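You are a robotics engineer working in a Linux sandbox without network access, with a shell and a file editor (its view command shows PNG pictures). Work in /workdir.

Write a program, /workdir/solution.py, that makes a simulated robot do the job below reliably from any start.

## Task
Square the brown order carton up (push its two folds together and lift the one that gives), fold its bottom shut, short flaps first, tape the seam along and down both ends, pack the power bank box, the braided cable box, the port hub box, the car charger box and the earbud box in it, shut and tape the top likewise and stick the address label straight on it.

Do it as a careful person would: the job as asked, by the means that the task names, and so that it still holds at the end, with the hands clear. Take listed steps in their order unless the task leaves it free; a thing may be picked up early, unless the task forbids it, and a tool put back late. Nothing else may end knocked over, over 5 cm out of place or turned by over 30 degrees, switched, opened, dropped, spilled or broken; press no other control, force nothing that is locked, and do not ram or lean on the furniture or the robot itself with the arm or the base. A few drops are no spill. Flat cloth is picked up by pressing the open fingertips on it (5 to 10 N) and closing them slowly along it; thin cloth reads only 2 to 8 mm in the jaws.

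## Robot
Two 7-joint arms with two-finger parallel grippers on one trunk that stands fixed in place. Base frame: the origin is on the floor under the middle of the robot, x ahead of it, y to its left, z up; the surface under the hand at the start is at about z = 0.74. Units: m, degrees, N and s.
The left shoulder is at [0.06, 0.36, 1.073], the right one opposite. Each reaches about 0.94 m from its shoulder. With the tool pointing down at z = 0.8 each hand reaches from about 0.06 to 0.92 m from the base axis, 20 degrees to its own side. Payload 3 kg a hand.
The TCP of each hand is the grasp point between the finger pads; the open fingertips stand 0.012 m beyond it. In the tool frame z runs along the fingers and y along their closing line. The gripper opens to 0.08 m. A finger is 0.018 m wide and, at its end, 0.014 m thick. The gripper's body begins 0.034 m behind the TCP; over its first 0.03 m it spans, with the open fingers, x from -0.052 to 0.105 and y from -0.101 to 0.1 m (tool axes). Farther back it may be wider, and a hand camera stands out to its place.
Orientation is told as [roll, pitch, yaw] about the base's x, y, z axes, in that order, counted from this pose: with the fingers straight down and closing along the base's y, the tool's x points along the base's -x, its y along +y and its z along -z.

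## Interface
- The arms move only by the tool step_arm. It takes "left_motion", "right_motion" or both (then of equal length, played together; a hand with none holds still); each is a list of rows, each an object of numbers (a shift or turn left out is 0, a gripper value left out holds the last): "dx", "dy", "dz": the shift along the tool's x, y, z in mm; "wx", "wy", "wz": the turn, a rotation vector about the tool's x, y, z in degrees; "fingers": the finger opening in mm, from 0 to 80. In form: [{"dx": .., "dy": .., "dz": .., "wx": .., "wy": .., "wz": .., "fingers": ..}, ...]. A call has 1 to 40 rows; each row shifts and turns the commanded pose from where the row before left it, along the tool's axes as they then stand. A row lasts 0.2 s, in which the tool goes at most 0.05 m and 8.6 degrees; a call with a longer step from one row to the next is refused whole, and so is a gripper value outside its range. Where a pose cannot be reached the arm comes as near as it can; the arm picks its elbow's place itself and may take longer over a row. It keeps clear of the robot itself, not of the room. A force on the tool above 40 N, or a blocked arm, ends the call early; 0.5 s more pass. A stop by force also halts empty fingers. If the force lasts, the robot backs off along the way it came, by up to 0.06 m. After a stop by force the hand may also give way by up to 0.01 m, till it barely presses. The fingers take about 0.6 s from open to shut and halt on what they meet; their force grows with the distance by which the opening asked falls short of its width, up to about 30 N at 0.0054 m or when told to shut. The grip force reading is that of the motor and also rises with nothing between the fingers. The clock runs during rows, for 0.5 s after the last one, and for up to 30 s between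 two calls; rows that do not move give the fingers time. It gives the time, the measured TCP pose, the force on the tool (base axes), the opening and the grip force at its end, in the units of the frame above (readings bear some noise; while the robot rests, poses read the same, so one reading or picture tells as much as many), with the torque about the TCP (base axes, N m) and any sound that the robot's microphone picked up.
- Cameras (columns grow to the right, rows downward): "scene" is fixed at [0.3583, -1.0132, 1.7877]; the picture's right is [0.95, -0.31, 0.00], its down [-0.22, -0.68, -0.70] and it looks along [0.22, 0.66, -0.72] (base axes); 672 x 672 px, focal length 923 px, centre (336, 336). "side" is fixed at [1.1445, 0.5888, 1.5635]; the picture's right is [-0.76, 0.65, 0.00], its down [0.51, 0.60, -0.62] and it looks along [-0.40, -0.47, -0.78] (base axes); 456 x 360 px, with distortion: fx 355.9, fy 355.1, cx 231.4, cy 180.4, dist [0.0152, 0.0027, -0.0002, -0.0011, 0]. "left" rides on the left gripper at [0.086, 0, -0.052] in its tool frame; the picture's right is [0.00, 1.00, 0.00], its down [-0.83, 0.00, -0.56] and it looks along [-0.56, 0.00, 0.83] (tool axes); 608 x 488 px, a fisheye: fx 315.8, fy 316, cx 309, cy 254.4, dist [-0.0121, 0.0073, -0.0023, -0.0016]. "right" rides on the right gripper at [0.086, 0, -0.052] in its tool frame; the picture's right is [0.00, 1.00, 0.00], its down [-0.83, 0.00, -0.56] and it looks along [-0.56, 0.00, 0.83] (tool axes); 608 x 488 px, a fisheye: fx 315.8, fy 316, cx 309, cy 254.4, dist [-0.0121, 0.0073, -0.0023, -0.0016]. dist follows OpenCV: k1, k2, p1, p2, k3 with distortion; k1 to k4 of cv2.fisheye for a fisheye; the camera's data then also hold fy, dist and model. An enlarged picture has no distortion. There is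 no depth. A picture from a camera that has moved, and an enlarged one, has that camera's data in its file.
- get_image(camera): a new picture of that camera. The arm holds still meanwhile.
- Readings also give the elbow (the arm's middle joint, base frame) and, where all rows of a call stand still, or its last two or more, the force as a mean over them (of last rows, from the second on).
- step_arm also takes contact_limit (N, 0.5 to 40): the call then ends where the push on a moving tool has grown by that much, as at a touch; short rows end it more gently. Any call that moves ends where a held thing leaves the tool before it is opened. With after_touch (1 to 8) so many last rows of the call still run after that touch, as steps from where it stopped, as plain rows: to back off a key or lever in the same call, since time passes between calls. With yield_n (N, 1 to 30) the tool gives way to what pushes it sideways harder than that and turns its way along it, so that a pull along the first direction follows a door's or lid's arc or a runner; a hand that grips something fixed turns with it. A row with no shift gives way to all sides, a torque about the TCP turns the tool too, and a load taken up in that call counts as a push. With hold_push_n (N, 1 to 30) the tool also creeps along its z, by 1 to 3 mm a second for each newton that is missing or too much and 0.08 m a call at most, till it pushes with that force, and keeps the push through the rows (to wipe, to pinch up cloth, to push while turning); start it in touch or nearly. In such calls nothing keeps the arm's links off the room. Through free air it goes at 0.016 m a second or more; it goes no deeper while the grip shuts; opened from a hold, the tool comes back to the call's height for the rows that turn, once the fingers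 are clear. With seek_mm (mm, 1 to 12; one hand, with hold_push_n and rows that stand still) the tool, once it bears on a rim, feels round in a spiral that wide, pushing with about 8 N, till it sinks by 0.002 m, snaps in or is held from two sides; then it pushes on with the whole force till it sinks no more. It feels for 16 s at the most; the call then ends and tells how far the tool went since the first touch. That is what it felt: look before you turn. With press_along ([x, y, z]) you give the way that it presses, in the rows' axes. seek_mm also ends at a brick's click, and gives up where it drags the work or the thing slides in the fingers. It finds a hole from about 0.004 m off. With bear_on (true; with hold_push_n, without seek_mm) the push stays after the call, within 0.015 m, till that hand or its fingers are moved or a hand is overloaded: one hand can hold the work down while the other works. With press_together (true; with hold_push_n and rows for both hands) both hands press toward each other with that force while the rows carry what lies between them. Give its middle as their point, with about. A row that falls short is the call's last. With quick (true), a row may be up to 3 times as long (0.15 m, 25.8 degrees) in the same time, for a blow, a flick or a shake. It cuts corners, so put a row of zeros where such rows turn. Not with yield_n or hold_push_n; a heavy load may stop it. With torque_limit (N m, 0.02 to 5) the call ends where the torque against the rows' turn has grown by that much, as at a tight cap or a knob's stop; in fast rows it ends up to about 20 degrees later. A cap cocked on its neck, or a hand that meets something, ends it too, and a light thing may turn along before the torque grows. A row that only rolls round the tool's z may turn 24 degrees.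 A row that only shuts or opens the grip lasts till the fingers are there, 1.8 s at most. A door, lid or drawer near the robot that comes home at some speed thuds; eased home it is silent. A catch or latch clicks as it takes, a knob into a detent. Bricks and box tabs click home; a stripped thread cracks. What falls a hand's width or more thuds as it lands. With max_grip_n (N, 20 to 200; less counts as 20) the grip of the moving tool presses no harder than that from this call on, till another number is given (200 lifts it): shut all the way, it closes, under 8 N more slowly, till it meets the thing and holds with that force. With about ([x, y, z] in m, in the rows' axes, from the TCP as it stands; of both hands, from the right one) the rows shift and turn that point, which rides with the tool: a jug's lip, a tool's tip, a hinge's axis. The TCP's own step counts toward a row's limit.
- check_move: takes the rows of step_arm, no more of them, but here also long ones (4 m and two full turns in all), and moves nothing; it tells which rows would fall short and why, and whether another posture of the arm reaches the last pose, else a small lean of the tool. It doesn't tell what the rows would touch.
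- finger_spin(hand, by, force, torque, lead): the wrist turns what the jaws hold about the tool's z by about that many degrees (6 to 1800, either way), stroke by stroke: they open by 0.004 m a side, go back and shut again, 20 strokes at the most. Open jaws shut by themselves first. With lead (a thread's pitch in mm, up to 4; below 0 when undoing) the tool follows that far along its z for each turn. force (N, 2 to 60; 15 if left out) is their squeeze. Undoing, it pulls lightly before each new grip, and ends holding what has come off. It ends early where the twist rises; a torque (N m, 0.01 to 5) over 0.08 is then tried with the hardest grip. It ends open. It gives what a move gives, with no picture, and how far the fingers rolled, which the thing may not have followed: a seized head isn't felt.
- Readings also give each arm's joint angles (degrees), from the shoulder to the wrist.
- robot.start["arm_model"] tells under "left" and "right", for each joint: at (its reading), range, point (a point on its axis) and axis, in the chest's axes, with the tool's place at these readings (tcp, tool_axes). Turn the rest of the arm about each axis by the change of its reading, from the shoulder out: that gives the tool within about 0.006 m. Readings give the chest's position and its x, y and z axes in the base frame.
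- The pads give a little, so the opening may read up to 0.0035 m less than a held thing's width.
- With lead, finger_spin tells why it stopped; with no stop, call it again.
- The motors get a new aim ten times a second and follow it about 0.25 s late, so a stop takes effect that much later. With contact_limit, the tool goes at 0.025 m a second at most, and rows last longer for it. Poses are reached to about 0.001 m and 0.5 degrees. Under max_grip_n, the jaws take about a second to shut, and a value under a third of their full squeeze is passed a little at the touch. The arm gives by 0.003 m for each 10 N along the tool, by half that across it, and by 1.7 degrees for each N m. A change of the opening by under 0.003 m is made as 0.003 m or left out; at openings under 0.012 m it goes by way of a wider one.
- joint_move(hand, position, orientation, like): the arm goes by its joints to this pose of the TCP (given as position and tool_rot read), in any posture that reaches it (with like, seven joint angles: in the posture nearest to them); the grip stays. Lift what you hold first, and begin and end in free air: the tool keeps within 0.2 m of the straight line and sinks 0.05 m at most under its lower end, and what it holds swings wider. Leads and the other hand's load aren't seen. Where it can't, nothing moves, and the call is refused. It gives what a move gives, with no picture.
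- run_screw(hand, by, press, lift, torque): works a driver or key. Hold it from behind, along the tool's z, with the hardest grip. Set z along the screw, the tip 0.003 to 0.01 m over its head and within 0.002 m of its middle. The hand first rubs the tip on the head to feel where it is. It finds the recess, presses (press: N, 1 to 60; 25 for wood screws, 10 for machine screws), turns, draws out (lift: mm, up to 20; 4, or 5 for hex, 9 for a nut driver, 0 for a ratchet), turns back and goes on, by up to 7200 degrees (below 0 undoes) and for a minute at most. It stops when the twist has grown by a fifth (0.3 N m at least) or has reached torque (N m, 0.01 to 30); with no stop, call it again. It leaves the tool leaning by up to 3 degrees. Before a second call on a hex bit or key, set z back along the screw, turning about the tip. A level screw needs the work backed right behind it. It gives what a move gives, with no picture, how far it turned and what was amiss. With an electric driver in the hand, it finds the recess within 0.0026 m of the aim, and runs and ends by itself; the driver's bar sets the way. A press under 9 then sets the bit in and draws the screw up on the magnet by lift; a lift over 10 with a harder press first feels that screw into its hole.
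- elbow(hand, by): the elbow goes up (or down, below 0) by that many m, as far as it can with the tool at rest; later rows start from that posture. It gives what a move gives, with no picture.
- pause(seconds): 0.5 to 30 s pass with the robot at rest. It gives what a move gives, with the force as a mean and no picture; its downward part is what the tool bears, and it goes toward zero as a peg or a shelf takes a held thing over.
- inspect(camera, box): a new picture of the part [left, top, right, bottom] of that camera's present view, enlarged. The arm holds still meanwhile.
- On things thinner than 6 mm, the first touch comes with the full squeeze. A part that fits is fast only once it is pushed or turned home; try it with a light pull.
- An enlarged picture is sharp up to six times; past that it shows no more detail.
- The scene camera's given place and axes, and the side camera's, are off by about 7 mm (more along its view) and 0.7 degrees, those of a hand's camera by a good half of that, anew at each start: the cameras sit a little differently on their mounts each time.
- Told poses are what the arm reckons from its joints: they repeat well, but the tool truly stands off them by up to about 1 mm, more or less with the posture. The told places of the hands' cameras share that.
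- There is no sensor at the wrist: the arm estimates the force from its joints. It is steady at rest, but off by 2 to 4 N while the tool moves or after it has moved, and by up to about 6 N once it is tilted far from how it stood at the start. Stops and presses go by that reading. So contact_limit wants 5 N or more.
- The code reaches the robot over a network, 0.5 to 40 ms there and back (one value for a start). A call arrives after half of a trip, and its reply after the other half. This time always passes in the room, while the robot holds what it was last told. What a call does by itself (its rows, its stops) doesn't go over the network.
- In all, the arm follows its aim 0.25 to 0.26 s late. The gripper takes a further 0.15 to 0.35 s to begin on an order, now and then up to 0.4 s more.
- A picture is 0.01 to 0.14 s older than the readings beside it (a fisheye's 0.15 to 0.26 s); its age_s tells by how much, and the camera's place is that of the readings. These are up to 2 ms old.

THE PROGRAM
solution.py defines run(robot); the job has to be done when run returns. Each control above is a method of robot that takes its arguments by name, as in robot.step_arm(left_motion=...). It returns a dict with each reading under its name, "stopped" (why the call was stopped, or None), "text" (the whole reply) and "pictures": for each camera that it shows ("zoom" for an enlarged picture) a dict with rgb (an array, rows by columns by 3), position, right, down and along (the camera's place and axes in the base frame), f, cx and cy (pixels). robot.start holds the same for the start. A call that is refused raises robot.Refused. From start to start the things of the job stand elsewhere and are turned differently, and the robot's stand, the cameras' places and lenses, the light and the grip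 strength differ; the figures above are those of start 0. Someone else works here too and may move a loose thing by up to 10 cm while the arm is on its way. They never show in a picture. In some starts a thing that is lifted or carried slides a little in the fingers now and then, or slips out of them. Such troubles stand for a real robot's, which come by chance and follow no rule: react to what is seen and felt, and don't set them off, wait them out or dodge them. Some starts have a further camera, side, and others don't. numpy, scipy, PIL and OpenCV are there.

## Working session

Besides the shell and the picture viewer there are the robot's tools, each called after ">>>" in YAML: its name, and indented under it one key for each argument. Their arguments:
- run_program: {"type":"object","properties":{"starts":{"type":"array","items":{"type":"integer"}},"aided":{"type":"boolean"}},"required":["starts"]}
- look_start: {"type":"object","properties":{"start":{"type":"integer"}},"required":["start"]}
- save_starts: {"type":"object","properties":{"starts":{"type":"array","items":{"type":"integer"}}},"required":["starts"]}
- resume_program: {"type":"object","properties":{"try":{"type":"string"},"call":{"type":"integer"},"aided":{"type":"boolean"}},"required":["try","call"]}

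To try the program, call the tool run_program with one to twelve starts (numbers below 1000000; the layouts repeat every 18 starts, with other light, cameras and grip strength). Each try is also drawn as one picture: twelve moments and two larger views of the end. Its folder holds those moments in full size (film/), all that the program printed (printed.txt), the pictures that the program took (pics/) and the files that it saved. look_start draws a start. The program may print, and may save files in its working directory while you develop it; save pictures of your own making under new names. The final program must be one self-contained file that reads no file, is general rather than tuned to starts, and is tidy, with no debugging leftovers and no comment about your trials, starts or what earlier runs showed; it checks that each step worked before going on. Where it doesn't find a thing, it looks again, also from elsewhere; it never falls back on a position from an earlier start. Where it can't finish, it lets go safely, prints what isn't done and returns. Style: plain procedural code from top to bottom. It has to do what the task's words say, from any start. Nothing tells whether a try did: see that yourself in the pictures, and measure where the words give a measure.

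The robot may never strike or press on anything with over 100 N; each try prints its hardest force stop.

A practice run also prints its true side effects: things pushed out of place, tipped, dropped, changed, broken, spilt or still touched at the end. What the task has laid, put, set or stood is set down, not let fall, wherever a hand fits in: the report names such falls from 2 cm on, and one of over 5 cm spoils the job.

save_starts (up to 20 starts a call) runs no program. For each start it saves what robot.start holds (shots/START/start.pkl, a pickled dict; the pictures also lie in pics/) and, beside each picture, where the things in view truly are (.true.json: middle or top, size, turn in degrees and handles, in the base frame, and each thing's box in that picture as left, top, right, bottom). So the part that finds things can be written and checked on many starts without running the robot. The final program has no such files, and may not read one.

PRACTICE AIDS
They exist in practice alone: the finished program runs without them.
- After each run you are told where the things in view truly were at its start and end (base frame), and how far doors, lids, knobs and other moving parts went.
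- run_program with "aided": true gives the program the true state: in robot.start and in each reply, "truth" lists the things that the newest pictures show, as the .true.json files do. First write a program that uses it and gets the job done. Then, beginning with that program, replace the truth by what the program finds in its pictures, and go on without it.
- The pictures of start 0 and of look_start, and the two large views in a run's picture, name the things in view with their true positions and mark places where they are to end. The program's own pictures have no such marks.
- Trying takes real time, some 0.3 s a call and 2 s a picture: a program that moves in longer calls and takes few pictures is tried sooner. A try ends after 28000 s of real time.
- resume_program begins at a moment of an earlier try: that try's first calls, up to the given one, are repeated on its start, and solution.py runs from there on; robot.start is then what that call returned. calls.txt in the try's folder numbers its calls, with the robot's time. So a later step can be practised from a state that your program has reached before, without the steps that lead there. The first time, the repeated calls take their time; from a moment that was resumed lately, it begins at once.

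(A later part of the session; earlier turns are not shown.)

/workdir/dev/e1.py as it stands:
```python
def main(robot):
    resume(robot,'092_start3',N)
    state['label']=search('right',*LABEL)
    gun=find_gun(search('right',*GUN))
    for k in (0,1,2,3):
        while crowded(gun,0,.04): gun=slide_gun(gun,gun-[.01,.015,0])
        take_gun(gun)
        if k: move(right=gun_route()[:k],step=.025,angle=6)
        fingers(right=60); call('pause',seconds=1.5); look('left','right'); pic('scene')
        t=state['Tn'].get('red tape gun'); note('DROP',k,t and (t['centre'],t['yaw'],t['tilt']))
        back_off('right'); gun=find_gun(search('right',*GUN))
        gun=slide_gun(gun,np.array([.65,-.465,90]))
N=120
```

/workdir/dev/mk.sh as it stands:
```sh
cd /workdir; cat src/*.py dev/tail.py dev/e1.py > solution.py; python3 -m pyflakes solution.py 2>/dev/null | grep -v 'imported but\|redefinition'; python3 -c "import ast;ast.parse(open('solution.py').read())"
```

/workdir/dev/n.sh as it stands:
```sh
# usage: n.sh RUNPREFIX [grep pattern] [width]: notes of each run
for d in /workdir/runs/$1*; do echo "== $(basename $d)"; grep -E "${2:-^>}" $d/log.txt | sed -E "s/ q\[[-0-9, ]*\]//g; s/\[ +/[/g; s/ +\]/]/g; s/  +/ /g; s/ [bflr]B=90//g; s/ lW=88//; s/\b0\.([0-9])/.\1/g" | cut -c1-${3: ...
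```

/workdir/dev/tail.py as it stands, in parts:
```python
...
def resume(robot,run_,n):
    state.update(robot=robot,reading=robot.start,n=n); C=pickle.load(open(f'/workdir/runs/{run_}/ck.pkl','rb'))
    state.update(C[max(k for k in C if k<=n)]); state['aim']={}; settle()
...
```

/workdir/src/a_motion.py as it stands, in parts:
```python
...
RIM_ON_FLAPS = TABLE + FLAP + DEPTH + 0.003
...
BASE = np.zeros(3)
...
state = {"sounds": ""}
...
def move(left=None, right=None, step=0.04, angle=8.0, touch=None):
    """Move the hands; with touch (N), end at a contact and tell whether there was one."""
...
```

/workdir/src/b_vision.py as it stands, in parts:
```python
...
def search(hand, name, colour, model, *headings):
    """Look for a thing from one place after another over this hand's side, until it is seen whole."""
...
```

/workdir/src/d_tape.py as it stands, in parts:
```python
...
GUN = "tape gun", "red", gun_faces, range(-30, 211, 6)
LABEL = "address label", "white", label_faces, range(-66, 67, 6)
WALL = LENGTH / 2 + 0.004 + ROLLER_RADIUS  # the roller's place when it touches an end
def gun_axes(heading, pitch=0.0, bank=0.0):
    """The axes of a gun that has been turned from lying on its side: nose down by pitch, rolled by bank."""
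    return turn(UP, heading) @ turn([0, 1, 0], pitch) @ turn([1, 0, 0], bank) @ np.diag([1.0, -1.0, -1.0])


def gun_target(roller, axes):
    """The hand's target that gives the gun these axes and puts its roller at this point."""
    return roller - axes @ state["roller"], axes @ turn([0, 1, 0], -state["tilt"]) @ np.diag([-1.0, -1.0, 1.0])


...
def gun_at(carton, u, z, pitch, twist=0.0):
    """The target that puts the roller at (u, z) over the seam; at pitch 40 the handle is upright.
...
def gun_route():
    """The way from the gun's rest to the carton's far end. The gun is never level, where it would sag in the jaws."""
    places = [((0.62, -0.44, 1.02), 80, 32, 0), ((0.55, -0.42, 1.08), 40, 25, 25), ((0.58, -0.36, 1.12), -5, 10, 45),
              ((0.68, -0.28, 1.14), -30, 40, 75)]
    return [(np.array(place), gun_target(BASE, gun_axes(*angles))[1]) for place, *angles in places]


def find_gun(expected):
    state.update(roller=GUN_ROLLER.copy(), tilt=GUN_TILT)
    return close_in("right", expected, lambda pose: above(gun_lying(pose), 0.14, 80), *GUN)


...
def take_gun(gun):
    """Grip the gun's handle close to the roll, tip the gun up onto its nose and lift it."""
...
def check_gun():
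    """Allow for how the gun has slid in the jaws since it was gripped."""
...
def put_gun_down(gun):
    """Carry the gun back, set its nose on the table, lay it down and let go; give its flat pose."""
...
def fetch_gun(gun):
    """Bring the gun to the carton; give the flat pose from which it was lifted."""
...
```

```bash
cd /workdir && cat src/e_pack.py src/f_label.py src/g_run.py; cat dev/tail.py
```

```text
# ---------------------------------------------------------------- turning the carton over

def clamp_targets(carton, z, over, lean, squeeze):
    """Both hands' targets on the long walls of the carton, turned over by this angle between them."""
    pair = []
    for side in (1, -1):
        out = way(carton, 0, side)
        axes = turn(way(carton, 0, 1), over) @ down(carton, (0, side), (0, side * lean))
        clear = WIDTH / 2 + BOARD - squeeze + 0.009 * abs(out @ axes[:, 0])
        pair.append((at(carton, 0, 0, z) + clear * out - TIP * axes[:, 2], axes, 80))
    return pair


def turn_over(carton):
    """Take the carton between both hands, turn it over and set it down on its taped bottom."""
    low, squeeze = RIM_ON_FLAPS - DEPTH + 0.022, 0.006
    start = clamp_targets(carton, low, 0, 45, -0.02)
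    move(above(start[0], 0.16), above(start[1], 0.16))
    move(*start, step=0.03)
    settle()
    move(*clamp_targets(carton, low, 0, 45, squeeze), step=0.005)
    near = np.array([0.62, 0.0, -15.0])
    path = [(carton, low + 0.03, 0, 45), (near, 0.96, 0, 60), (near, 0.96, 0, 75)]
    path += [(near, 0.96, over, 90) for over in range(0, 181, 20)]
    path += [(near, 0.96, 180, 105), (PACK, 0.86, 180, 114)]
    move_both([clamp_targets(*point, squeeze) for point in path], step=0.015, angle=6)
    move(*clamp_targets(PACK, RIM_ON_BOTTOM - 0.023, 180, 114, squeeze), step=0.005)
    move(*clamp_targets(PACK, RIM_ON_BOTTOM - 0.023, 180, 114, -0.03), step=0.01)
    move([raised("left", 0.12), (at(PACK, 0, 0.22, 1.02), down(PACK, (-1, 0)))],
         [raised("right", 0.12), (at(PACK, 0, -0.22, 1.02), down(PACK, (-1, 0)))])
    state["carton"] = PACK


def stand_open():
    """Stand the carton on its bottom and bend its top flaps out of the hands' way."""
    turn_over(state["carton"])
    see_carton(RIM_ON_BOTTOM, UPRIGHT)
    bend_flaps(splay_long_flaps, RIM_ON_BOTTOM, UPRIGHT, SPLAYED)
    bend_flaps(splay_near_flap, RIM_ON_BOTTOM, SPLAYED, OPEN)


# ---------------------------------------------------------------- packing

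FLOOR = TABLE + 0.007  # the inside of the bottom
ROOM = 0.02  # inside the carton the hand can go this far from the middle toward an end
CARRY = 0.97
# Each box's name, colour and size, the hand on its side, its place along the carton, the level that it is
# laid on, and how far from the middle it is then pushed. The first three lie side by side across the bottom.
BOXES = [("power bank box", "yellow", (0.135, 0.058, 0.036), "left", -ROOM, 0, -0.071),
         ("braided cable box", "green", (0.14, 0.05, 0.026), "left", ROOM, 0, 0.078),
         ("port hub box", "white", (0.1, 0.052, 0.028), "right", ROOM, 0, 0.027),
         ("car charger box", "red", (0.088, 0.045, 0.036), "left", -0.018, -0.002, 0),
         ("earbud box", "blue", (0.075, 0.056, 0.038), "left", -0.013, 0.034, 0)]


def least_lean(hand, position, pose, camera, leans):
    """The first of these leans, against the pose's heading, with which the hand gets to a position and just above."""
    for lean in leans:
        if all(in_reach(hand, position + z * UP, down(pose, camera, (-lean, 0))) for z in (0, 0.07)):
            break
    return lean


def box_faces(colour, size, level=TABLE):
    """The model of a box that lies at this level. Of the white one only the top stands out."""
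    top = level + size[2]
    return lambda box: prism(box, oblong(*size[:2]), level if colour in HUES else top, top)


def grip_pose(hand, box):
    """The box's flat pose with the one of its two headings that suits the hand."""
    return np.array([box[0], box[1], wrap(box[2] - 30 * side_of(hand), 180) + 30 * side_of(hand)])


def hemmed_in(box, size, others, spare):
    """Tell whether a box, or a finger beside it, comes this near to any of the other boxes."""
    rims = outline(prism(box, oblong(*size[:2]), 0, 0) + prism(box, oblong(0.03, size[1] + 0.064), 0, 0), 9)
    return any(np.all(np.abs(local(other, point)[:2]) < np.divide(extent[:2], 2) + spare)
               for other, extent in others for point in np.concatenate(rims).reshape(-1, 3))


def roomy_spot(hand, box, size, colour, *shunned):
    """The nearest flat pose of a box at which the hand clears the carton and all that lies about."""
    across = np.clip(abs(wrap(box[2], 180)) / 35 - 1, 0, 1)  # such a box is gripped without a lean toward the robot
    far, beside = 0.895 - 0.08 * across, state["carton"][1] + side_of(hand) * 0.045 * across
    if hand == "right":
        goal = np.clip(grip_pose(hand, box), [far - 0.045, -0.3, -180], [far, beside - 0.24, 180])
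        while crowded(goal, -0.06, 0.02):
            goal[1] += 0.004
        return goal
    others = [(locate(state["views"], hue, box_faces(hue, extent)), extent)
              for _, hue, extent, side, *_ in BOXES if side == hand and hue != colour]
    others = [(other, extent) for other, extent in others if other is not None] + list(shunned)
    shifts = np.mgrid[-0.14:0.145:0.01, -0.14:0.145:0.01, 0:1].reshape(3, -1).T
    goals = np.clip(box + shifts, [0.6, beside + 0.265, -180], [far, 0.55, 180])
    goals = sorted(goals, key=lambda goal: np.linalg.norm(goal - box))
    if np.linalg.norm(goals[0] - box) < 0.011 and not hemmed_in(box, size, others, 0):
        return box
    return next((goal for goal in goals if not hemmed_in(goal, size, others, 0.011)), goals[0])


def on_top(hand, position):
    """The target that puts the shut fingertips on a point, with the wrist leaning away from the carton's flaps."""
    side = side_of(hand)
    lean = least_lean(hand, position + [0.02, 0, 0.014], BASE, (0, side), range(0, 31, 5))
    away = np.clip(75 - 300 * side * (position[1] - state["carton"][1]), 0, 38)
    axes = down(BASE, (0, side), (-lean, side * away))
    lowest = [0.014 * min(lean / 10, 1), 0, 0.002 + np.abs(axes[2, :2]) @ [0.009, 0.014]]
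    return position - TIP * axes[:, 2] + lowest, axes, 0


def drag_box(hand, box, size, goal):
    """Slide a box along the table under the shut fingertips, coming to it from outside the carton's flaps."""
    carton, side, along = state["carton"], side_of(hand), way(box, 1, 0)
    if np.all(np.abs(local(carton, box)[:2]) < [LENGTH / 2 + 0.02, WIDTH / 2 + 0.02]):
        raise Failed("the carton is in the hand's way")
    nearer = -along * along[0] * np.clip(box[0] - 0.88, 0, 0.3 * size[0])
    touch, goal = [on_top(hand, at(pose, 0, 0, TABLE + size[2]) + nearer) for pose in (box, goal)]
    outside = carton[1] + side * max(side * (box[1] - carton[1]), 0.24)
    move_one(hand, (np.array([min(box[0], 0.76), outside, CARRY]), *touch[1:]))
    drag(hand, touch, goal, 6)
    see_carton(RIM_ON_BOTTOM, OPEN)


def free_box(hand, colour, size):
    """Drag a box that could not be gripped off whatever it leans on."""
    move_one(hand, outlook(hand, *OUTLOOKS[0]))
    boxes = spot(look(hand), colour, box_faces(colour, size), range(-90, 90, 6))
    for box in [box for box in boxes if np.linalg.norm(box[:2] - state["label"][:2]) > 0.07][:1]:
        drag_box(hand, box, size, roomy_spot(hand, box, size, colour, (box, size)))


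def find_box(hand, name, colour, size):
    """The flat pose of a box and its size as it lies, for after a fall it may lie on its side."""
    stances = size, (size[0], size[2], size[1])
    try:
        box = search(hand, name, colour, box_faces(colour, stances[0]))
    except Failed:
        box = search(hand, name, colour, box_faces(colour, stances[1]))
    fits = [fit_thing(state["views"], colour, box_faces(colour, stance), box, count=8, reaches=(14, 8, 5, 3))
            for stance in stances]
    on_side = int(fits[1][1] > fits[0][1] + 0.08)
    return fits[on_side][0], stances[on_side]


def box_grip(hand, box, size):
    """The target for a grip across a box's width, and the lean of the wrist in it."""
    position = at(box, 0, 0, TABLE + max(0.018, size[2] - 0.011))
    lean = least_lean(hand, position, grip_pose(hand, box), (1, 0), range(15, 41, 5))
    return (position, down(grip_pose(hand, box), (1, 0), (-lean, 0))), lean


def take_box(hand, name, colour, full_size):
    """Find a box, grip it and lift it; tell the lean of the wrist and the height of the grip."""
    def hover(pose):
        position, axes = box_grip(hand, pose, size)[0]
        return position + way(grip_pose(hand, pose), -0.01, 0, 0.115), axes, 80

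    box, size = find_box(hand, name, colour, full_size)
    for _ in range(3):
        goal = roomy_spot(hand, box, size, colour)
        if np.linalg.norm((goal - box)[:2]) < 0.011:
            break
        drag_box(hand, box, size, goal)
        box, size = find_box(hand, name, colour, full_size)
    box = close_in(hand, box, hover, name, colour, box_faces(colour, size))
    target, lean = box_grip(hand, box, size)
    move_one(hand, above(target, 0.05, size[1] * 1000 + 18))
    settle(hand)
    if move_one(hand, target, step=0.005, touch=8):
        raise Failed("the fingers landed on something")
    grip(hand, size[1], "the " + name)
    clear = np.array([min(box[0], 0.78), box[1] + side_of(hand) * 0.05, 0.92])
    move_one(hand, [raised(hand, 0.06), (clear, None), beside_carton(hand, lean)], step=0.025, angle=5)
    return lean, target[0][2] - TABLE


def inside(hand, u, z, lean, tip=0.0):
    """The target inside the carton for a hand that closes along its length, tipped by tip toward the far end."""
    carton, side = state["carton"], side_of(hand)
    w = side * (0.063 * sin(lean) - 0.0265 * cos(lean))
    return at(carton, u, w, z), turn(way(carton, 0, 1), tip) @ down(carton, (0, side), (0, -side * lean))


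def beside_carton(hand, lean):
    """The target from which a box, turned as it is to lie, goes straight in over the flap."""
    return at(state["carton"], 0.04, 0.28 * side_of(hand), CARRY), inside(hand, 0, CARRY, lean)[1]


def lay_box(hand, u, z, lean):
    """Lower the held box until it rests, with the hand at about this height, and let go."""
    for tries_left in (2, 1, 0):
        see_carton(RIM_ON_BOTTOM, OPEN, hands=[other for other in HANDS if other != hand])
        move_one(hand, [inside(hand, u, CARRY, lean), inside(hand, u, CARRY - 0.02, lean)], step=0.025)
        settle(hand)
        for target, step in ((inside(hand, u, z + 0.01, lean), 0.005), (inside(hand, u, z - 0.008, lean), 0.002)):
            if move_one(hand, target, step=step, touch=8):
                break
        state["dev"]("gap", tool(hand)[0][2] - z)
        if tool(hand)[0][2] < z + 0.02 or not tries_left:
            break
        move_one(hand, [raised(hand, CARRY - tool(hand)[0][2]), beside_carton(hand, lean)], step=0.02)
    move_one(hand, (None, None, opening(hand) * 1000 + 13))
    call("pause", seconds=0.5)
    move_one(hand, [raised(hand, 0.035), inside(hand, 0, CARRY, lean)], step=0.025)


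def push_box(start, face, top):
    """Get behind a box and push it with the back of a finger until its side has gone from start to face."""
    end, lean, z = np.sign(face), 20, top + 0.001
    behind, jaws = end * np.clip(end * start - 0.022, -0.034, ROOM), np.clip(end * face - ROOM - 0.014, 0, 0.04)
    tip = 14 * end if behind * end < 0 else 0
    move(left=[(*inside("left", behind, height, lean, tip), 0) for height in (CARRY, z + 0.06)])
    move(left=inside("left", behind, z, lean, tip), step=0.008)
    move(left=inside("left", face - end * (jaws + 0.014), z, lean), step=0.008, angle=3)
    move(left=[(None, None, mm) for mm in np.linspace(0, jaws * 2000, 6)])
    call("pause", seconds=0.5)
    move(left=[inside("left", 0, z + 0.02, lean), inside("left", 0, CARRY, lean)], step=0.025)


def push_box_near(start, face, top):
    """Push a box toward the near end, while a finger of the right hand keeps the carton from sliding along."""
    carton = state["carton"]
    axes = down(carton, (0, -1), (0, -60))
    stop = at(carton, -LENGTH / 2 - 0.06, -WIDTH / 2 + 0.008, TABLE + 0.05) - TIP * axes[:, 2]
    aside = stop + way(carton, -0.02, -0.08, 0.04), axes, 80
    move(right=[above(aside, 0.08), aside])
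    move(right=(stop, axes), step=0.02)
    try:
        push_box(start, face, top)
    finally:
        move(right=[aside, above(aside, 0.08)])


def see_packed(colour, size, level):
    """Look into the carton; tell how far along it the box lies, or None if it is not there."""
    see_carton(RIM_ON_BOTTOM, OPEN)
    carton, colour = state["carton"], colour if colour in HUES else "pale"
    move(left=(at(carton, 0, -0.02, 1.03), down(carton, (0, 1)), 80))
    view, = look("left")
    grid = np.array([[at(carton, u, w, level + size[2]) for u in np.arange(-0.128, 0.13, 0.004)]
                     for w in np.arange(-0.084, 0.085, 0.004)])
    seen = grid[sample(likeness(view, colour), project(view, grid)) > 0.55]
    if len(seen) * 0.004 ** 2 < 0.3 * size[0] * size[1]:
        return None
    box, _ = fit_thing([view], colour, box_faces(colour, size, level), [*np.median(seen, 0)[:2], carton[2] + 90],
                       count=8, reaches=(8, 5, 3))
    return local(carton, at(box, 0, 0, 0))[0]


def pack_box(name, colour, size, hand, u, level, face):
    """Put a box into the carton, and push it out of the next one's way."""
    level, end = FLOOR + level, np.sign(face)
    for tries in range(6):
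        try:
            if tries > 1:
                free_box(hand, colour, size)
            lean, height = take_box(hand, name, colour, size)
            lay_box(hand, u, level + height, lean)
        except Failed:
            back_off()
        found = see_packed(colour, size, level)
        if found is not None:
            break
    else:
        raise Failed("the %s is not in the carton" % name)
    for _ in range(3):
        if found is None or not face or end * found - size[1] / 2 > end * face - 0.008:
            break
        try:
            (push_box if face > 0 else push_box_near)(found - end * size[1] / 2, face, level + size[2])
        except Failed:
            back_off()
        found = see_packed(colour, size, level)
    go_home("left")


def pack_boxes():
    for box in BOXES:
        pack_box(*box)


def slide_carton(carton):
    """Take the carton by its two short flaps and slide it to the place of work."""
    def targets(pose, z, out):
        return ((at(pose, -LENGTH / 2 - 0.002 - out, 0.02, z), down(pose, (0, 1))),
                (at(pose, LENGTH / 2 - 0.012 + out, -0.04, z), down(pose, (0, -1), (-12, -22))))

    z = RIM_ON_BOTTOM + 0.066
    start = targets(carton, z, 0.027)
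    move(above(start[0], 0.07, 80), above(start[1], 0.07, 80))
    move(above(start[0], -0.015), start[1], step=0.02)
    move(*targets(carton, z, 0), step=0.01)
    fingers(left=0, right=0)
    move_both([targets(carton + (WORK - carton) * part, z + 0.002, 0) for part in (0.25, 0.5, 0.75, 1)], step=0.01)
    fingers(left=60, right=30)
    move(raised("left", 0.07), raised("right", 0.07))
    state["carton"] = WORK


def shut_top():
    slide_carton(state["carton"])
    loose = (-8, -38, -13, -30)
    see_carton(RIM_ON_BOTTOM, loose)
    shut_and_tape(RIM_ON_BOTTOM, loose)


# ---------------------------------------------------------------- the label

LID = RIM_ON_BOTTOM + 0.004


def at_label_end(label, level, u, z, jaws, lean):
    """The target with the lower fingertip this far along and above the near end of a label at this level."""
    axes = down(label, (0, -1), (-lean, 0))
    across = way(label, cos(lean), 0, sin(lean))
    return at(label, u - 0.057, 0, level + z) + 0.002 * axes[:, 2] + across * jaws / 2000, axes, jaws


def peel_label():
    """Get a finger under the label's free end, bend that end up, pinch it and peel the label off the feeder."""
    def end(pose, u, z, jaws=50):
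        return at_label_end(pose, FEEDER_TOP, u, z, jaws, 30)

    label = close_in("right", search("right", *LABEL), lambda pose: above(end(pose, -0.016, 0), 0.13, 80), *LABEL)
    move(right=above(end(label, -0.016, 0), 0.03))
    settle("right")
    move(right=[end(label, -0.016, 0), end(label, -0.003, 0)], step=0.005)
    bending = [(0, 0), (0.0005, 0.006), (0.002, 0.012), (0.005, 0.018), (0.009, 0.025), (0.015, 0.031)]
    move(right=[end(label, *point) for point in bending], step=0.003)
    move(right=[end(label, 0.018, 0.035, jaws) for jaws in (*range(45, 0, -5), 0, 0, 0)], step=0.003)
    move(right=[end(label, 0.025, 0.05, 0), end(label, 0.06, 0.13, 0)], step=0.005)
    move(right=raised("right", 0.07), step=0.02)


def lay_label(goal):
    """Let the label's hanging end touch the lid, roll the rest down after it and let go."""
    def end(u, z, jaws=0):
        return at_label_end(goal, LID, u, z, jaws, 40)

    move(right=end(0.05, 0.14), step=0.02)
    move(right=end(0.05, 0.105), step=0.005)
    move(right=[end(0.045, 0.09), end(0.03, 0.07), end(0.02, 0.05), end(0.014, 0.031)], step=0.003)
    move(right=[end(0.014, 0.031, jaws) for jaws in (*range(5, 30, 5), 30, 30, 30)], step=0.003)
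    move(right=end(-0.01, 0.035, 30), step=0.003)
    move(right=end(-0.03, 0.09, 30), step=0.01)


def see_label(goal):
    """The flat pose of the label on the lid, or None."""
    move(right=(at(goal, 0, 0, 1.03), down(goal, (0, -1)), 80))
    views = look("right")
    label = locate(views, "white", lambda pose: label_faces(pose, LID), goal[2] + np.arange(-90, 90, 6))
    return label if label is not None and np.linalg.norm(label[:2] - goal[:2]) < 0.08 else None


def press_label(label):
    """Dab the label down all over with the two fingertips."""
    axes, level = down(label, (0, -1)), LID + TIP
    move(right=(at(label, 0, 0, level + 0.01), axes, 0))
    level += 0.01 - press("right", -UP, 5, 0.025)
    for jaws in (0, 36, 72):
        for w in (0, -0.025, 0.025):
            spot_on = at(label, 0, w, level), axes, jaws
            move(right=[raised("right", 0.012), above(spot_on, 0.008), above(spot_on, 0.008), above(spot_on, 0.008),
                        above(spot_on, -0.003), above(spot_on, -0.003)], step=0.01)
    move(right=raised("right", 0.1))


def stick_label():
    goal = shifted(state["carton"], 0, 0.045)
    for _ in range(3):
        try:
            peel_label()
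            lay_label(goal)
        except Failed:
            back_off("right")
        label = see_label(goal)
        if label is not None:
            break
    else:
        raise Failed("the label is not on the lid")
    press_label(label)
    label = see_label(goal)
    go_home()
    if label is None or abs(label[2] - goal[2]) > 8:
        raise Failed("the label does not sit straight")


# ---------------------------------------------------------------- the job

STEPS = [("squaring the carton up", square_up), ("shutting and taping its bottom", shut_bottom),
         ("turning it over", stand_open), ("packing the boxes", pack_boxes),
         ("shutting and taping its top", shut_top), ("sticking the label on", stick_label)]


def run(robot):
    state.update(robot=robot, reading=robot.start, aim={})
    settle()
    for count, (_, step) in enumerate(STEPS):
        try:
            step()
        except Failed as trouble:
            print("Not done: %s. The reason: %s." % (", ".join(name for name, _ in STEPS[count:]), trouble))
            with suppress(Failed):
                back_off()
            return
    print("The carton is packed, taped and labelled.")

# ================= dev
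import os, sys, time, json, pickle
np.set_printoptions(precision=3,suppress=True,linewidth=200)
_log=open('log.txt','a',buffering=1)
def log(*a): print(*a,file=_log)
def note(*a): log('>',state.get('n'),*a)
def truth(): return state.setdefault('T',{})
def tp(t): return np.array([*t['centre'][:2],t['yaw']])
def ang():
    o={}
    for n,t in state.get('Tn',{}).items():
        if 'now' in t: o[n.split()[3][0]+n.split()[4][0].upper()]=round(t['now'])
    return ' '.join(f'{k}={v}' for k,v in sorted(o.items()) if v and k not in('bW','rW'))
_call=call
def call(name,**k):
    state['n']=state.get('n',0)+1
    r=_call(name,**k)
    if 'truth' in r:
        t=r['truth']; t=t.get('things',t) if isinstance(t,dict) else t
        if name=='get_image' and state.get('last')=='get_image': state['Tn'].update({x['name']:x for x in t})
        else: state['Tn']={x['name']:x for x in t}
        truth().update(state['Tn'])
    state['last']=name
    if 'left_position' in r and name not in('get_image','inspect'):
        f=sys._getframe(1)
        while f.f_code.co_name in('move','_move','move_both','move_one','fingers','call'): f=f.f_back
        hs=[h for h in HANDS if h+'_motion' in k or k.get('hand')==h]
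        s=f"#{state['n']} {f.f_code.co_name[:12]}:{f.f_lineno} t{r['t']:.0f} "
        for h in HANDS:
            F=r[h+'_ft_force']
            if h in hs or np.linalg.norm(F)>6:
                s+=f"{h[0].upper()}({F[0]:.0f},{F[1]:.0f},{F[2]:.0f})w{r[h+'_width']*1000:.1f} "
                if h in hs: s+=f"{np.round(r[h+'_position'],3)} q{[int(x) for x in r[h+'_joint angles']]} "
        ex=[l for l in r['text'].split('\n') if l and not l.startswith(('left_','right_','t:','chest')) and 'joints allow' not in l and 'stops so far' not in l]
        ex=[l.split('(the readings')[0].split('; the commanded')[0].replace('the force on the tool ','').replace('stopped in ','') for l in ex]
        log(s+ang(),*( ['!'+str(ex)[:300]] if ex else []))
    return r
def pic(c): return call('get_image',camera=c)['pictures'][c]
def zoomat(c,P,half=.1):
    sys.path.insert(0,'/workdir/dev'); import cam
    k=state.setdefault('cams',{}).get(c)
    if c in HANDS or k is None: k=pic(c)
    state['cams'][c]=k
    u,v=cam.project(k,P); d=k['f']*half/np.linalg.norm(np.array(P)-k['position']); H,W=k['rgb'].shape[:2]
    return call('inspect',camera=c,box=[int(max(0,u-d)),int(max(0,v-d)),int(min(W,u+d)),int(min(H,v+d))])
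_Finit=Failed.__init__
def _fi(self,*a): _Finit(self,*a); note('FAILED',str(a[0])[:130])
Failed.__init__=_fi
def shares(): return [round(float(f[1]),2) for f in state['fits']]
def err(p,t,per=180):
    e=(np.array(p[:3])-t)*[1000,1000,1]; e[2]=wrap(e[2],per); return np.round(e,1)
def ck(tag=''):
    C=state.setdefault('ck',{}); C[state['n']]={k:state[k] for k in('flaps','label','mount','grey','carton','aim','roller','tilt','handle','rolled') if k in state}; C[state['n']]['aim']=dict(state['aim']); C[state['n']]['tag']=tag
    pickle.dump(C,open('ck.pkl','wb'))
_see=see_carton
def see_carton(rim,*g,**k):
    r=_see(rim,*g,**k); Tn=state.get('Tn',{}); c=state['carton']; e=''; t=None
    if rim>.9 and 'brown order carton inside' in Tn: t=Tn['brown order carton inside']; t=np.array([*t['top'][:2],t['yaw']]); e=err(c,t)
    elif 'brown order carton' in Tn: t=tp(Tn['brown order carton']); t[2]=wrap(t[2]+15,180)-15; t=shifted(t,-.002,.091); e=err(c,t)
    note('see',c,'err',e,round(r),state['flaps'].round(),max(shares()),ang()); ck((rim,g,t,ang())); return r
_fl=find_lying
def find_lying(g):
    r=_fl(g); t=truth().get('brown order carton'); note('lying',r[0],round(r[1],1),'err',t and err(r[0],tp(t)),shares(),ang()); ck('lying'); return r
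_mm=measure_mounts
def measure_mounts(v,f):
    r=_mm(v,f); t=truth().get('brown order carton')
    note('mounts',round(r[1],2),*[np.r_[m[:3]*1000,np.degrees(m[3:])].round(1) for m in r[0].values()],t and err(state['fits'],tp(t))); return r
_loc=locate
def locate(views,colour,model,*h):
    p=_loc(views,colour,model,*h); n={'yellow':'power bank box','green':'braided cable box','blue':'earbud box','red':'car charger box','white':'port hub box'}[colour]
    if h: n='red tape gun' if colour=='red' else 'address label'
    t=truth().get(n); e=''
    if t and p is not None: t=tp(t); t=shifted(t,-.0442,-.0172) if 'gun' in n else t+[0,0,90] if 'label' in n else t; e=err(p,t)
    note(n.split()[-2 if 'box' in n else -1],p,'err',e,shares()); return p
_sh=see_handle
def see_handle():
    r=_sh(); t=state.get('Tn',{}).get('red tape gun'); note('handle',r*[1000,1],shares(),round(state['reading']['right_gripper_force']),t and (t['centre'],t['tilt'])); return r
_sp=see_packed
def see_packed(colour,size,level):
    r=_sp(colour,size,level); Tn=state.get('Tn',{})
    note('inside',{k.split()[-2]:(local(state['carton'],t['centre'])*1000-[0,0,FLOOR*1000]).round().astype(int).tolist()+[round(wrap(t['yaw']-state['carton'][2]-90,180)),t['tilt']] for k,t in Tn.items() if k.endswith(' box') and abs(t['centre'][1]-state['carton'][1])<.1}); return r
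def dev(what,*a):
    if what in('gun','label'): look('right'); note(what,'w',opening('right'),state['reading']['right_gripper_force'],truth().get('red tape gun' if what=='gun' else 'address label'))
    else: note(what,*[round(x,4) if isinstance(x,float) else x for x in a])
state['dev']=dev
_run=run
def resume(robot,run_,n):
    state.update(robot=robot,reading=robot.start,n=n); C=pickle.load(open(f'/workdir/runs/{run_}/ck.pkl','rb'))
    state.update(C[max(k for k in C if k<=n)]); state['aim']={}; settle()
def run(robot):
    try: main(robot)
    except Failed: pic('scene')
    except Exception:
        import traceback; note(traceback.format_exc())
def ends(rim):
    c=state['carton']; go_home()
    move(left=(at(c,-.2,0,rim+.12),down(c,(-1,0),(0,0)),80)); call('pause',seconds=.5); zoomat('left',at(c,-.13,0,rim-.04),.09); go_home('left')
    move(right=(at(c,.17,0,rim+.1),down(c,(1,0),(-20,0)),80)); call('pause',seconds=.5); zoomat('right',at(c,.13,0,rim-.04),.09); go_home('right')
```

```bash
cd /workdir && sh dev/mk.sh && ls runs | tail -5
```

```text
098_start26
098_start27
098_start28
098_start29
098_start30
```

>>> resume_program:
  try: "092_start3"
  call: 120
  aided: true

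```text
start 3: the program ran to its end; ended at 493 s after 198 calls; force stops 0; side effects: order gun on the floor; order carton back bottom is still touched; order carton front bottom is still touched; picture: runs/099_start3/film.png
truly, at the start (base frame, m): brown order carton middle [0.696, 0.085, 0.742], turned -87.0 degrees; power bank box middle [0.819, 0.278, 0.758], turned -3.0 degrees; brown order carton inside top [0.651, 0.083, 0.833], turned -87.0 degrees; braided cable box middle [0.884, 0.401, 0.753], turned 11.0 degrees; port hub box middle [0.779, -0.251, 0.754], turned -1.0 degrees; car charger box middle [0.679, 0.394, 0.758], turned -25.0 degrees; earbud box middle [0.647, 0.268, 0.759], turned 9.0 degrees; address label middle [0.784, -0.434, 0.815], turned -105.0 degrees; brown order carton back bottom flap middle [0.609, -0.099, 0.752], turned to 0.0 degrees (shut 90.0, open 0.0); brown order carton left bottom flap middle [0.602, 0.121, 0.749], turned to 0.0 degrees (shut 90.0, open 0.0); brown order carton back wall middle [0.705, -0.095, 0.752], turned to 178.0 degrees (shut 90.0, open 0.0); brown order carton left wall middle [0.694, 0.125, 0.749], turned to 2.0 degrees (shut 90.0, open 0.0); brown order carton front bottom flap middle [0.6, 0.08, 0.742], turned to 0.0 degrees (shut 90.0, open 0.0); red tape gun middle [0.635, -0.422, 0.769], turned 90.0 degrees; brown order carton left top flap middle [0.786, 0.13, 0.749], turned to 0.0 degrees (shut 90.0, open 0.0); brown order carton back top flap middle [0.801, -0.09, 0.752], turned to 0.0 degrees (shut 90.0, open 0.0)
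truly, at the end (base frame, m): brown order carton middle [0.625, -0.119, 0.881], turned -30.0 degrees; power bank box middle [0.819, 0.278, 0.758], turned -3.0 degrees; brown order carton inside top [0.671, -0.04, 0.926], turned -30.0 degrees; braided cable box middle [0.884, 0.401, 0.753], turned 11.0 degrees; port hub box middle [0.785, -0.271, 0.754], turned 13.0 degrees; car charger box middle [0.679, 0.394, 0.758], turned -25.0 degrees; earbud box middle [0.647, 0.269, 0.759], turned 9.0 degrees; address label middle [0.784, -0.434, 0.815], turned -105.0 degrees; brown order carton left bottom flap middle [0.598, 0.002, 0.928], turned to 90.0 degrees (shut 90.0, open 0.0); brown order carton left wall middle [0.56, 0.026, 0.881], turned to 88.6 degrees (shut 90.0, open 0.0); brown order carton front bottom flap middle [0.648, -0.08, 0.932], turned to 90.3 degrees (shut 90.0, open 0.0); brown order carton back bottom flap middle [0.698, -0.002, 0.932], turned to 90.3 degrees (shut 90.0, open 0.0); brown order carton back wall middle [0.721, 0.037, 0.881], turned to 91.4 degrees (shut 90.0, open 0.0); brown order carton left top flap middle [0.56, 0.026, 0.789], turned to 0.0 degrees (shut 90.0, open 0.0); brown order carton right bottom flap middle [0.748, -0.084, 0.928], turned to 90.0 degrees (shut 90.0, open 0.0); brown order carton front top flap middle [0.625, -0.118, 0.785], turned to 1.2 degrees (shut 90.0, open 0.0)
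truly, parts that move: brown order carton back bottom flap turns from 90 (shut) to 0 (open) degrees: 0 at the start, -72.4 to 90.3 on the way, 90.3 at the end; brown order carton left bottom flap turns from 90 (shut) to 0 (open) degrees: 0 at the start, 0 to 106.5 on the way, 90 at the end; brown order carton back wall turns from 90 (shut) to 0 (open) degrees: 178 at the start, 48.5 to 178 on the way, 91.4 at the end; brown order carton left wall turns from 90 (shut) to 0 (open) degrees: 2 at the start, 2 to 131.5 on the way, 88.6 at the end; brown order carton front bottom flap turns from 90 (shut) to 0 (open) degrees: 0 at the start, -72.3 to 90.3 on the way, 90.3 at the end; brown order carton left top flap turns from 90 (shut) to 0 (open) degrees: 0 at the start, 0 to 0 on the way, 0 at the end; brown order carton back top flap turns from 90 (shut) to 0 (open) degrees: 0 at the start, -0.8 to 4.8 on the way, 0.9 at the end; brown order carton front top flap turns from 90 (shut) to 0 (open) degrees: 0 at the start, -0.4 to 3.8 on the way, 1.2 at the end
```

```bash
cd /workdir && sh dev/n.sh 099 'DROP|FAILED|gun' 170; tail -30 runs/099_start3/log.txt | cut -c1-190
```

```text
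== 099_start3
> 126 gun [.648 -.467 89.287] err [.95, .52, .47, .66]
> 129 gun [.649 -.466 89.568] err [.92, .53, .47, .48]
> 132 gun [.649 -.466 89.474] err [-3.1 -.2 -.5] [.89, .56, .48, .53]
#133 slide_gun:931 t260 L(-0,0,14)w79.1 R(-0,-1,-0)w45.1 [.649 -.516 .827] lW=89
#134 slide_gun:933 t262 L(-1,0,15)w79.1 R(0,-0,0)w45.1 [.649 -.516 .787] lW=89
#136 slide_gun:935 t265 L(-1,-0,15)w79.1 R(2,-1,3)w21.9 [.639 -.531 .787] lW=89
#137 slide_gun:936 t266 L(-0,-0,14)w79.1 R(0,-1,-0)w44.9 [.638 -.531 .787] lW=89
#138 slide_gun:937 t267 L(0,-0,14)w79.1 R(-1,-2,-2)w44.9 [.638 -.532 .887] fT=2 lW=89
> 141 gun [.637 -.481 88.85] err [-2.9 .9 -.1] [.9, .53, .58, .5]
#142 slide_gun:931 t271 L(1,-0,14)w79.4 R(0,-1,-0)w44.9 [.635 -.53 .826] lW=89
#143 slide_gun:933 t274 L(0,0,15)w79.4 R(-0,-1,-2)w44.9 [.635 -.531 .788] lW=89
#145 slide_gun:935 t276 L(1,-0,14)w79.4 R(1,-0,2)w21.9 [.626 -.546 .788] fT=2 lW=89
#146 slide_gun:936 t278 L(1,-0,14)w79.4 R(1,-2,-0)w44.9 [.626 -.547 .787] fT=2 lW=89
#147 slide_gun:937 t279 L(2,-0,14)w79.4 R(0,-1,-0)w44.9 [.626 -.546 .887] fT=2 lW=89
> 150 gun [.625 -.496 88.259] err [-2.9 .8 .3] [.88, .53, .56, .51]
#151 slide_gun:931 t282 L(2,-1,12)w79.4 R(-0,-0,-1)w44.9 [.624 -.547 .828] fT=2 lW=89
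#152 slide_gun:933 t285 L(1,-1,13)w79.4 R(-0,-2,-1)w44.9 [.624 -.546 .787] fT=2 lW=89
#154 slide_gun:935 t288 L(2,-1,12)w79.4 R(0,-1,-0)w21.9 [.613 -.56 .787] fT=2 lW=89
#155 slide_gun:936 t289 L(1,-1,13)w79.4 R(0,-2,-1)w44.9 [.613 -.56 .787] fT=2 lW=89
#156 slide_gun:937 t290 L(2,-0,13)w79.4 R(1,-2,-1)w44.9 [.613 -.561 .887] fT=2 lW=89
> 159 gun [.612 -.511 87.972] err [-2.3 1.2 -0.] [.89, .58, .48, .54]
#160 take_gun:959 t294 L(2,-1,13)w79.4 R(0,-2,-0)w41.9 [.613 -.504 .815] fT=2 lW=89
#161 take_gun:961 t296 L(1,-1,14)w79.4 R(0,-2,0)w41.9 [.612 -.505 .775] fT=2 lW=89
#165 take_gun:965 t302 L(1,-1,14)w79.4 R(2,-0,-6)w21.9 [.614 -.457 .874] fT=2 lW=89
#166 take_gun:966 t304 L(1,-1,14)w79.4 R(1,-0,-6)w21.9 [.615 -.457 .974] fT=2 lW=89
> 172 DROP 0 None
> 180 gun [.703 -.52 115.058] err [88.4 -47.9 27.1] [.85, .43, .67, .38]
> 183 gun [.702 -.522 113.477] err [87.2 -49.9 25.5] [.88, .54, .46, .54]
> 186 gun [.701 -.521 113.206] err [-3.7 -.4 .2] [.88, .52, .51, .5]
#187 slide_gun:931 t326 L(2,-0,14)w79.6 R(0,-2,0)w44.9 [.722 -.564 .826] lW=89
#188 slide_gun:933 t328 L(1,-0,14)w79.6 R(0,-1,-1)w44.9 [.721 -.568 .787] lW=89
#190 slide_gun:935 t333 L(2,-1,14)w79.6 R(0,0,-0)w21.9 [.651 -.515 .786] lW=89
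#191 slide_gun:936 t334 L(2,-1,14)w79.6 R(0,-2,-1)w44.9 [.65 -.516 .787] lW=89
#192 slide_gun:937 t336 L(3,-1,13)w79.6 R(1,-2,-0)w44.9 [.65 -.516 .886] lW=89
> 195 gun [.648 -.467 89.625] err [-3.4 .6 -.4] [.88, .56, .55, .49]
#196 slide_gun:931 t340 L(-1,0,14)w79.6 R(1,-2,0)w44.9 [.648 -.517 .827] lW=89
#197 slide_gun:933 t342 L(0,-1,13)w79.6 R(-0,-1,-0)w44.9 [.647 -.518 .786] lW=89
#199 slide_gun:935 t344 L(0,-0,14)w79.6 R(2,1,2)w21.9 [.638 -.532 .786] lW=89
#200 slide_gun:936 t346 L(0,-1,14)w79.6 R(1,-0,1)w44.9 [.638 -.532 .786] lW=89
#201 slide_gun:937 t347 L(1,-1,13)w79.6 R(-0,0,-1)w44.9 [.637 -.533 .886] lW=89
> 204 gun [.636 -.48 88.836] err [-2.8 1. -.2] [.9, .55, .49, .51]
#205 slide_gun:931 t350 L(0,0,13)w79.6 R(-0,-0,0)w44.9 [.634 -.532 .826] lW=89
#206 slide_gun:933 t352 L(-0,0,13)w79.6 R(-1,-1,0)w44.9 [.636 -.531 .787] lW=89
#208 slide_gun:935 t355 L(0,0,14)w79.6 R(1,-1,-1)w21.9 [.625 -.546 .787] lW=89
#209 slide_gun:936 t356 L(0,-0,13)w79.6 R(0,0,-1)w44.9 [.625 -.546 .787] lW=89
#210 slide_gun:937 t358 L(1,0,13)w79.6 R(-0,-1,-1)w44.9 [.625 -.546 .887] lW=89
> 213 gun [.624 -.495 88.16] err [-2.5 .7 .2] [.88, .6, .54, .49]
#214 slide_gun:931 t362 L(-0,0,13)w79.6 R(-0,-1,-1)w44.9 [.623 -.546 .827] lW=89
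#215 slide_gun:933 t364 L(-0,0,14)w79.6 R(0,-1,1)w44.9 [.622 -.544 .787] lW=89
#217 slide_gun:935 t367 L(0,0,13)w79.6 R(1,1,-1)w21.9 [.612 -.559 .786] lW=89
#218 slide_gun:936 t368 L(-0,-0,13)w79.6 R(0,-0,0)w44.9 [.612 -.56 .786] lW=89
#219 slide_gun:937 t369 L(1,-0,13)w79.6 R(1,-1,-1)w44.9 [.612 -.56 .886] lW=89
> 222 gun [.612 -.51 87.528] err [-3. .4 -.5] [.9, .59, .54, .48]
#223 take_gun:959 t373 L(-1,-0,14)w79.6 R(-0,-1,0)w41.9 [.612 -.504 .814] lW=89
#224 take_gun:961 t375 L(-0,-0,14)w79.6 R(-0,-2,0)w41.9 [.612 -.503 .776] lW=89
#228 take_gun:965 t380 L(0,-1,13)w79.6 R(1,-1,-5)w21.9 [.613 -.456 .875] lW=89
#229 take_gun:966 t382 L(-1,0,14)w79.6 R(1,-1,-7)w21.9 [.614 -.455 .975] lW=89
> 236 DROP 1 None
> 244 gun [.659 -.516 88.19] err [42.5 -60.4 8.2] [.85, .6, .41, .46]
> 247 gun [.66 -.516 88.087] err [43.5 -60. 8.1] [.97, .54, .54, .48]
> 250 gun [.659 -.516 88.066] err [-3.2 1.1 .1] [.91, .54, .6, .49]
#251 slide_gun:931 t406 L(-2,1,14)w79.6 R(-1,-1,-1)w44.9 [.658 -.565 .828] lW=89
#252 slide_gun:933 t408 L(-1,0,13)w79.6 R(-1,-1,0)w44.9 [.658 -.567 .786] lW=89
#254 slide_gun:935 t412 L(-0,-1,13)w79.6 R(1,-3,1)w21.9 [.65 -.516 .787] lW=89
#255 slide_gun:936 t413 L(-1,0,13)w79.6 R(2,-2,-1)w44.9 [.649 -.515 .787] lW=89
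#256 slide_gun:937 t414 L(0,1,14)w79.6 R(-0,0,-1)w44.9 [.65 -.516 .885] lW=89
> 259 gun [.647 -.465 89.359] err [-2.2 .9 .4] [.91, .53, .59, .49]
#260 slide_gun:931 t418 L(-0,1,15)w79.6 R(-0,-0,-1)w44.9 [.647 -.516 .826] lW=89
#261 slide_gun:933 t421 L(-0,1,15)w79.6 R(0,-1,1)w44.9 [.647 -.515 .787] lW=89
#263 slide_gun:935 t423 L(-0,1,15)w79.6 R(0,-0,-1)w21.9 [.637 -.529 .786] lW=89
#264 slide_gun:936 t424 L(0,1,15)w79.6 R(1,-1,1)w44.9 [.637 -.529 .787] lW=89
#265 slide_gun:937 t425 L(0,1,14)w79.6 R(1,-1,-1)w44.9 [.636 -.529 .886] lW=89
> 268 gun [.635 -.479 89.076] err [-2.5 0. .1] [.92, .55, .57, .51]
#269 slide_gun:931 t429 L(1,1,15)w79.6 R(-1,-1,-0)w44.9 [.635 -.528 .827] lW=89
#270 slide_gun:933 t432 L(0,1,15)w79.6 R(-0,-2,-1)w44.9 [.633 -.531 .787] lW=89
#272 slide_gun:935 t434 L(1,1,15)w79.6 R(1,-1,0)w21.9 [.623 -.546 .787] lW=89
#273 slide_gun:936 t436 L(1,0,14)w79.6 R(2,-1,0)w44.9 [.623 -.545 .788] lW=89
#274 slide_gun:937 t437 L(0,1,15)w79.6 R(0,-0,-1)w44.9 [.623 -.546 .887] lW=89
> 277 gun [.622 -.494 88.604] err [-2.9 .8 -.4] [.92, .56, .54, .48]
#278 slide_gun:931 t442 L(1,1,14)w79.6 R(-0,-1,-1)w44.9 [.62 -.544 .827] lW=89
#279 slide_gun:933 t445 L(1,1,14)w79.6 R(1,-2,0)w44.9 [.62 -.545 .787] lW=89
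#281 slide_gun:935 t447 L(1,2,15)w79.6 R(1,0,1)w21.9 [.609 -.56 .786] lW=89
#282 slide_gun:936 t448 L(1,1,14)w79.6 R(1,-1,1)w44.9 [.609 -.559 .786] lW=89
#283 slide_gun:937 t450 L(2,1,14)w79.6 R(0,-1,1)w44.9 [.609 -.56 .886] lW=89
> 286 gun [.608 -.509 87.792] err [-2.2 .8 -.2] [.87, .55, .6, .48]
#287 take_gun:959 t455 L(1,1,14)w79.6 R(-1,-2,-1)w41.9 [.608 -.504 .815] lW=89
#288 take_gun:961 t457 L(1,2,14)w79.6 R(1,-0,-0)w41.9 [.608 -.502 .775] lW=89
#292 take_gun:965 t462 L(2,1,13)w79.6 R(2,0,-7)w21.9 [.61 -.454 .874] lW=89
#293 take_gun:966 t464 L(1,1,14)w79.6 R(-1,1,-7)w21.9 [.609 -.454 .974] lW=89
> 300 DROP 2 None
> 308 gun None err []
> 311 gun None err []
> 314 gun None err [.26, .3, .43, .41]
> 317 gun None err [.38, .36, .3, .33]
> 317 FAILED the tape gun was not found
#287 take_gun:959 t455 L(1,1,14)w79.6 R(-1,-2,-1)w41.9 [ 0.608 -0.504  0.815] q[36, 40, -46, 123, 27, 28, -114] bB=90 fB=90 lB=90 lW=89 rB=90
#288 take_gun:961 t457 L(1,2,14)w79.6 R(1,-0,-0)w41.9 [ 0.608 -0.502  0.775] q[32, 44, -40, 122, 29, 25, -114] bB=90 fB=90 lB=90 lW=89 rB=90
#289 grip:668 t459 L(-0,2,15)w79.6 R(1,-1,3)w21.9 [ 0.608 -0.502  0.776] q[32, 44, -40, 122, 29, 25, -114] bB=90 fB=90 lB=90 lW=89 rB=90
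#290 look:260 t460 L(-0,2,15)w79.6 bB=90 fB=90 lB=90 lW=89 rB=90
> 291 handle [1.347 0.496] [0.9, 0.9] 43 ([0.593, -0.464, 0.769], 0)
#292 take_gun:965 t462 L(2,1,13)w79.6 R(2,0,-7)w21.9 [ 0.61  -0.454  0.874] q[68, 59, -68, 124, 12, 37, -88] bB=90 fB=90 lB=90 lW=89 rB=90
#293 take_gun:966 t464 L(1,1,14)w79.6 R(-1,1,-7)w21.9 [ 0.609 -0.454  0.974] q[76, 54, -80, 125, 9, 45, -94] bB=90 fB=90 lB=90 lW=89 rB=90
#294 main:1672 t467 L(-0,3,15)w79.6 R(1,1,-4)w21.9 [ 0.549 -0.419  1.079] q[51, 50, -79, 87, 20, 120, -74] bB=90 fB=90 lB=90 lW=89 rB=90
#295 main:1673 t468 L(1,1,14)w79.6 R(0,-0,-0)w59.8 [ 0.548 -0.419  1.08 ] q[51, 50, -79, 88, 20, 120, -73] bB=90 fB=90 fT=1 lB=90 lW=89 rB=90 !['heard: thud, thud']
#296 main:1673 t470 L(1,1,14)w79.6 bB=90 fB=90 fT=1 lB=90 lW=89 rB=90
#297 look:260 t471 L(1,1,14)w79.6 bB=90 fB=90 fT=1 lB=90 lW=89 rB=90
> 300 DROP 2 None
#301 back_off:240 t473 L(1,1,14)w79.6 R(-0,1,-1)w73.8 [ 0.549 -0.419  1.08 ] q[51, 50, -79, 87, 20, 120, -73] bB=90 fB=90 fT=1 lB=90 lW=89 rB=90
#302 back_off:246 t474 L(2,1,13)w79.6 R(0,-0,-2)w73.8 [ 0.549 -0.419  1.119] q[50, 48, -80, 83, 18, 124, -74] bB=90 fB=90 fT=1 lB=90 lW=89 rB=90
#303 back_off:246 t474 L(1,1,14)w79.6 R(-0,-1,0)w73.8 [ 0.549 -0.42   1.079] q[51, 49, -78, 87, 20, 120, -73] bB=90 fB=90 fT=1 lB=90 lW=89 rB=90
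#304 go_home:221 t477 L(1,1,14)w79.6 R(0,-2,0)w79.8 [ 0.621 -0.28   1.159] q[85, 27, -96, 103, 41, 85, -91] bB=90 fB=90 fT=1 lB=90 lW=89 rB=90
#305 go_home:228 t480 L(1,1,14)w79.6 R(0,-2,-0)w79.8 [ 0.62 -0.28  1.16] q[17, 0, -13, 106, 15, 73, -74] bB=90 fB=90 fT=1 lB=90 lW=89 rB=90
#306 search:437 t482 L(0,2,14)w79.6 R(0,-1,-1)w79.8 [ 0.72  -0.36   1.081] q[14, 12, -15, 106, 4, 46, -92] bB=90 fB=90 fT=1 lB=90 lW=89 rB=90
#307 look:260 t483 L(1,1,14)w79.6 bB=90 fB=90 fT=1 lB=90 lW=89 rB=90
> 308 gun None err  []
#309 search:437 t484 L(1,2,14)w79.6 R(0,-1,-1)w79.8 [ 0.66  -0.56   1.061] q[0, 8, -20, 113, 11, 44, -116] bB=90 fB=90 fT=1 lB=90 lW=89 rB=90
#310 look:260 t485 L(1,1,14)w79.6 bB=90 fB=90 fT=1 lB=90 lW=89 rB=90
> 311 gun None err  []
#312 search:437 t489 L(1,2,13)w79.6 R(0,-1,-1)w79.8 [ 0.78  -0.242  1.101] q[20, 24, -12, 86, 3, 55, -81] bB=90 fB=90 fT=1 lB=90 lW=89 rB=90
#313 look:260 t490 L(1,2,14)w79.6 bB=90 fB=90 fT=1 lB=90 lW=89 rB=90
> 314 gun None err  [0.26, 0.3, 0.43, 0.41]
#315 search:437 t492 L(1,1,13)w79.6 R(1,-0,0)w79.8 [ 0.6   -0.241  1.12 ] q[24, -8, -10, 125, -7, 48, -72] bB=90 fB=90 fT=1 lB=90 lW=89 rB=90
#316 look:260 t493 L(2,1,13)w79.6 bB=90 fB=90 fT=1 lB=90 lW=89 rB=90
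> 317 gun None err  [0.38, 0.36, 0.3, 0.33]
> 317 FAILED the tape gun was not found
```

```bash
cd /workdir && ls dev; cat > dev/e1.py <<'EOF'
def main(robot):
    resume(robot,'092_start3',N)
    state['label']=search('right',*LABEL)
    gun=find_gun(search('right',*GUN))
    gun=fetch_gun(gun)
    gun=put_gun_down(gun)
    for R in ([((0.66, -0.45, 1.0), 80, 32, 0), ((0.66, -0.44, 1.03), 40, 25, 25), ((0.66, -0.38, 1.07), -5, 10, 45),((0.68, -0.28, 1.14), -30, 40, 75)],
              [((0.64, -0.45, 1.0), 80, 32, 0), ((0.62, -0.43, 1.03), 40, 25, 25), ((0.63, -0.37, 1.07), -5, 10, 45),((0.68, -0.28, 1.14), -30, 40, 75)]):
        globals()['gun_route']=lambda:[(np.array(place), gun_target(BASE, gun_axes(*angles))[1]) for place, *angles in R]
        try:
            take_gun(gun)
            for p in gun_route(): move(right=p,step=.025,angle=6)
            check_gun()
            c=state['carton']; top=RIM_ON_FLAPS+.004
            move(right=gun_at(c,WALL + 0.03, top + 0.02, 55, 0), step=0.03, angle=6)
        except Failed: pass
        gun=put_gun_down(gun)
N=120
EOF
sh dev/mk.sh
```

```text
__pycache__
cam.py
chk.py
drops.py
e1.py
e_open.py
kin.py
l.sh
last.sh
lg.sh
lib0.py
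m0.pkl
m10.pkl
m3.pkl
m6.pkl
mk.sh
mont.py
mounts.pkl
n.sh
proof.py
reach.py
shots.py
swv.py
t_h.py
t_hover.py
t_route.py
t_slide.py
t_w.py
tail.py
vt.py
vt1.py
vt10.py
vt11.py
vt2.py
vt3.py
vt4.py
vt5.py
vt6.py
vt7.py
vt8.py
vt9.py
```

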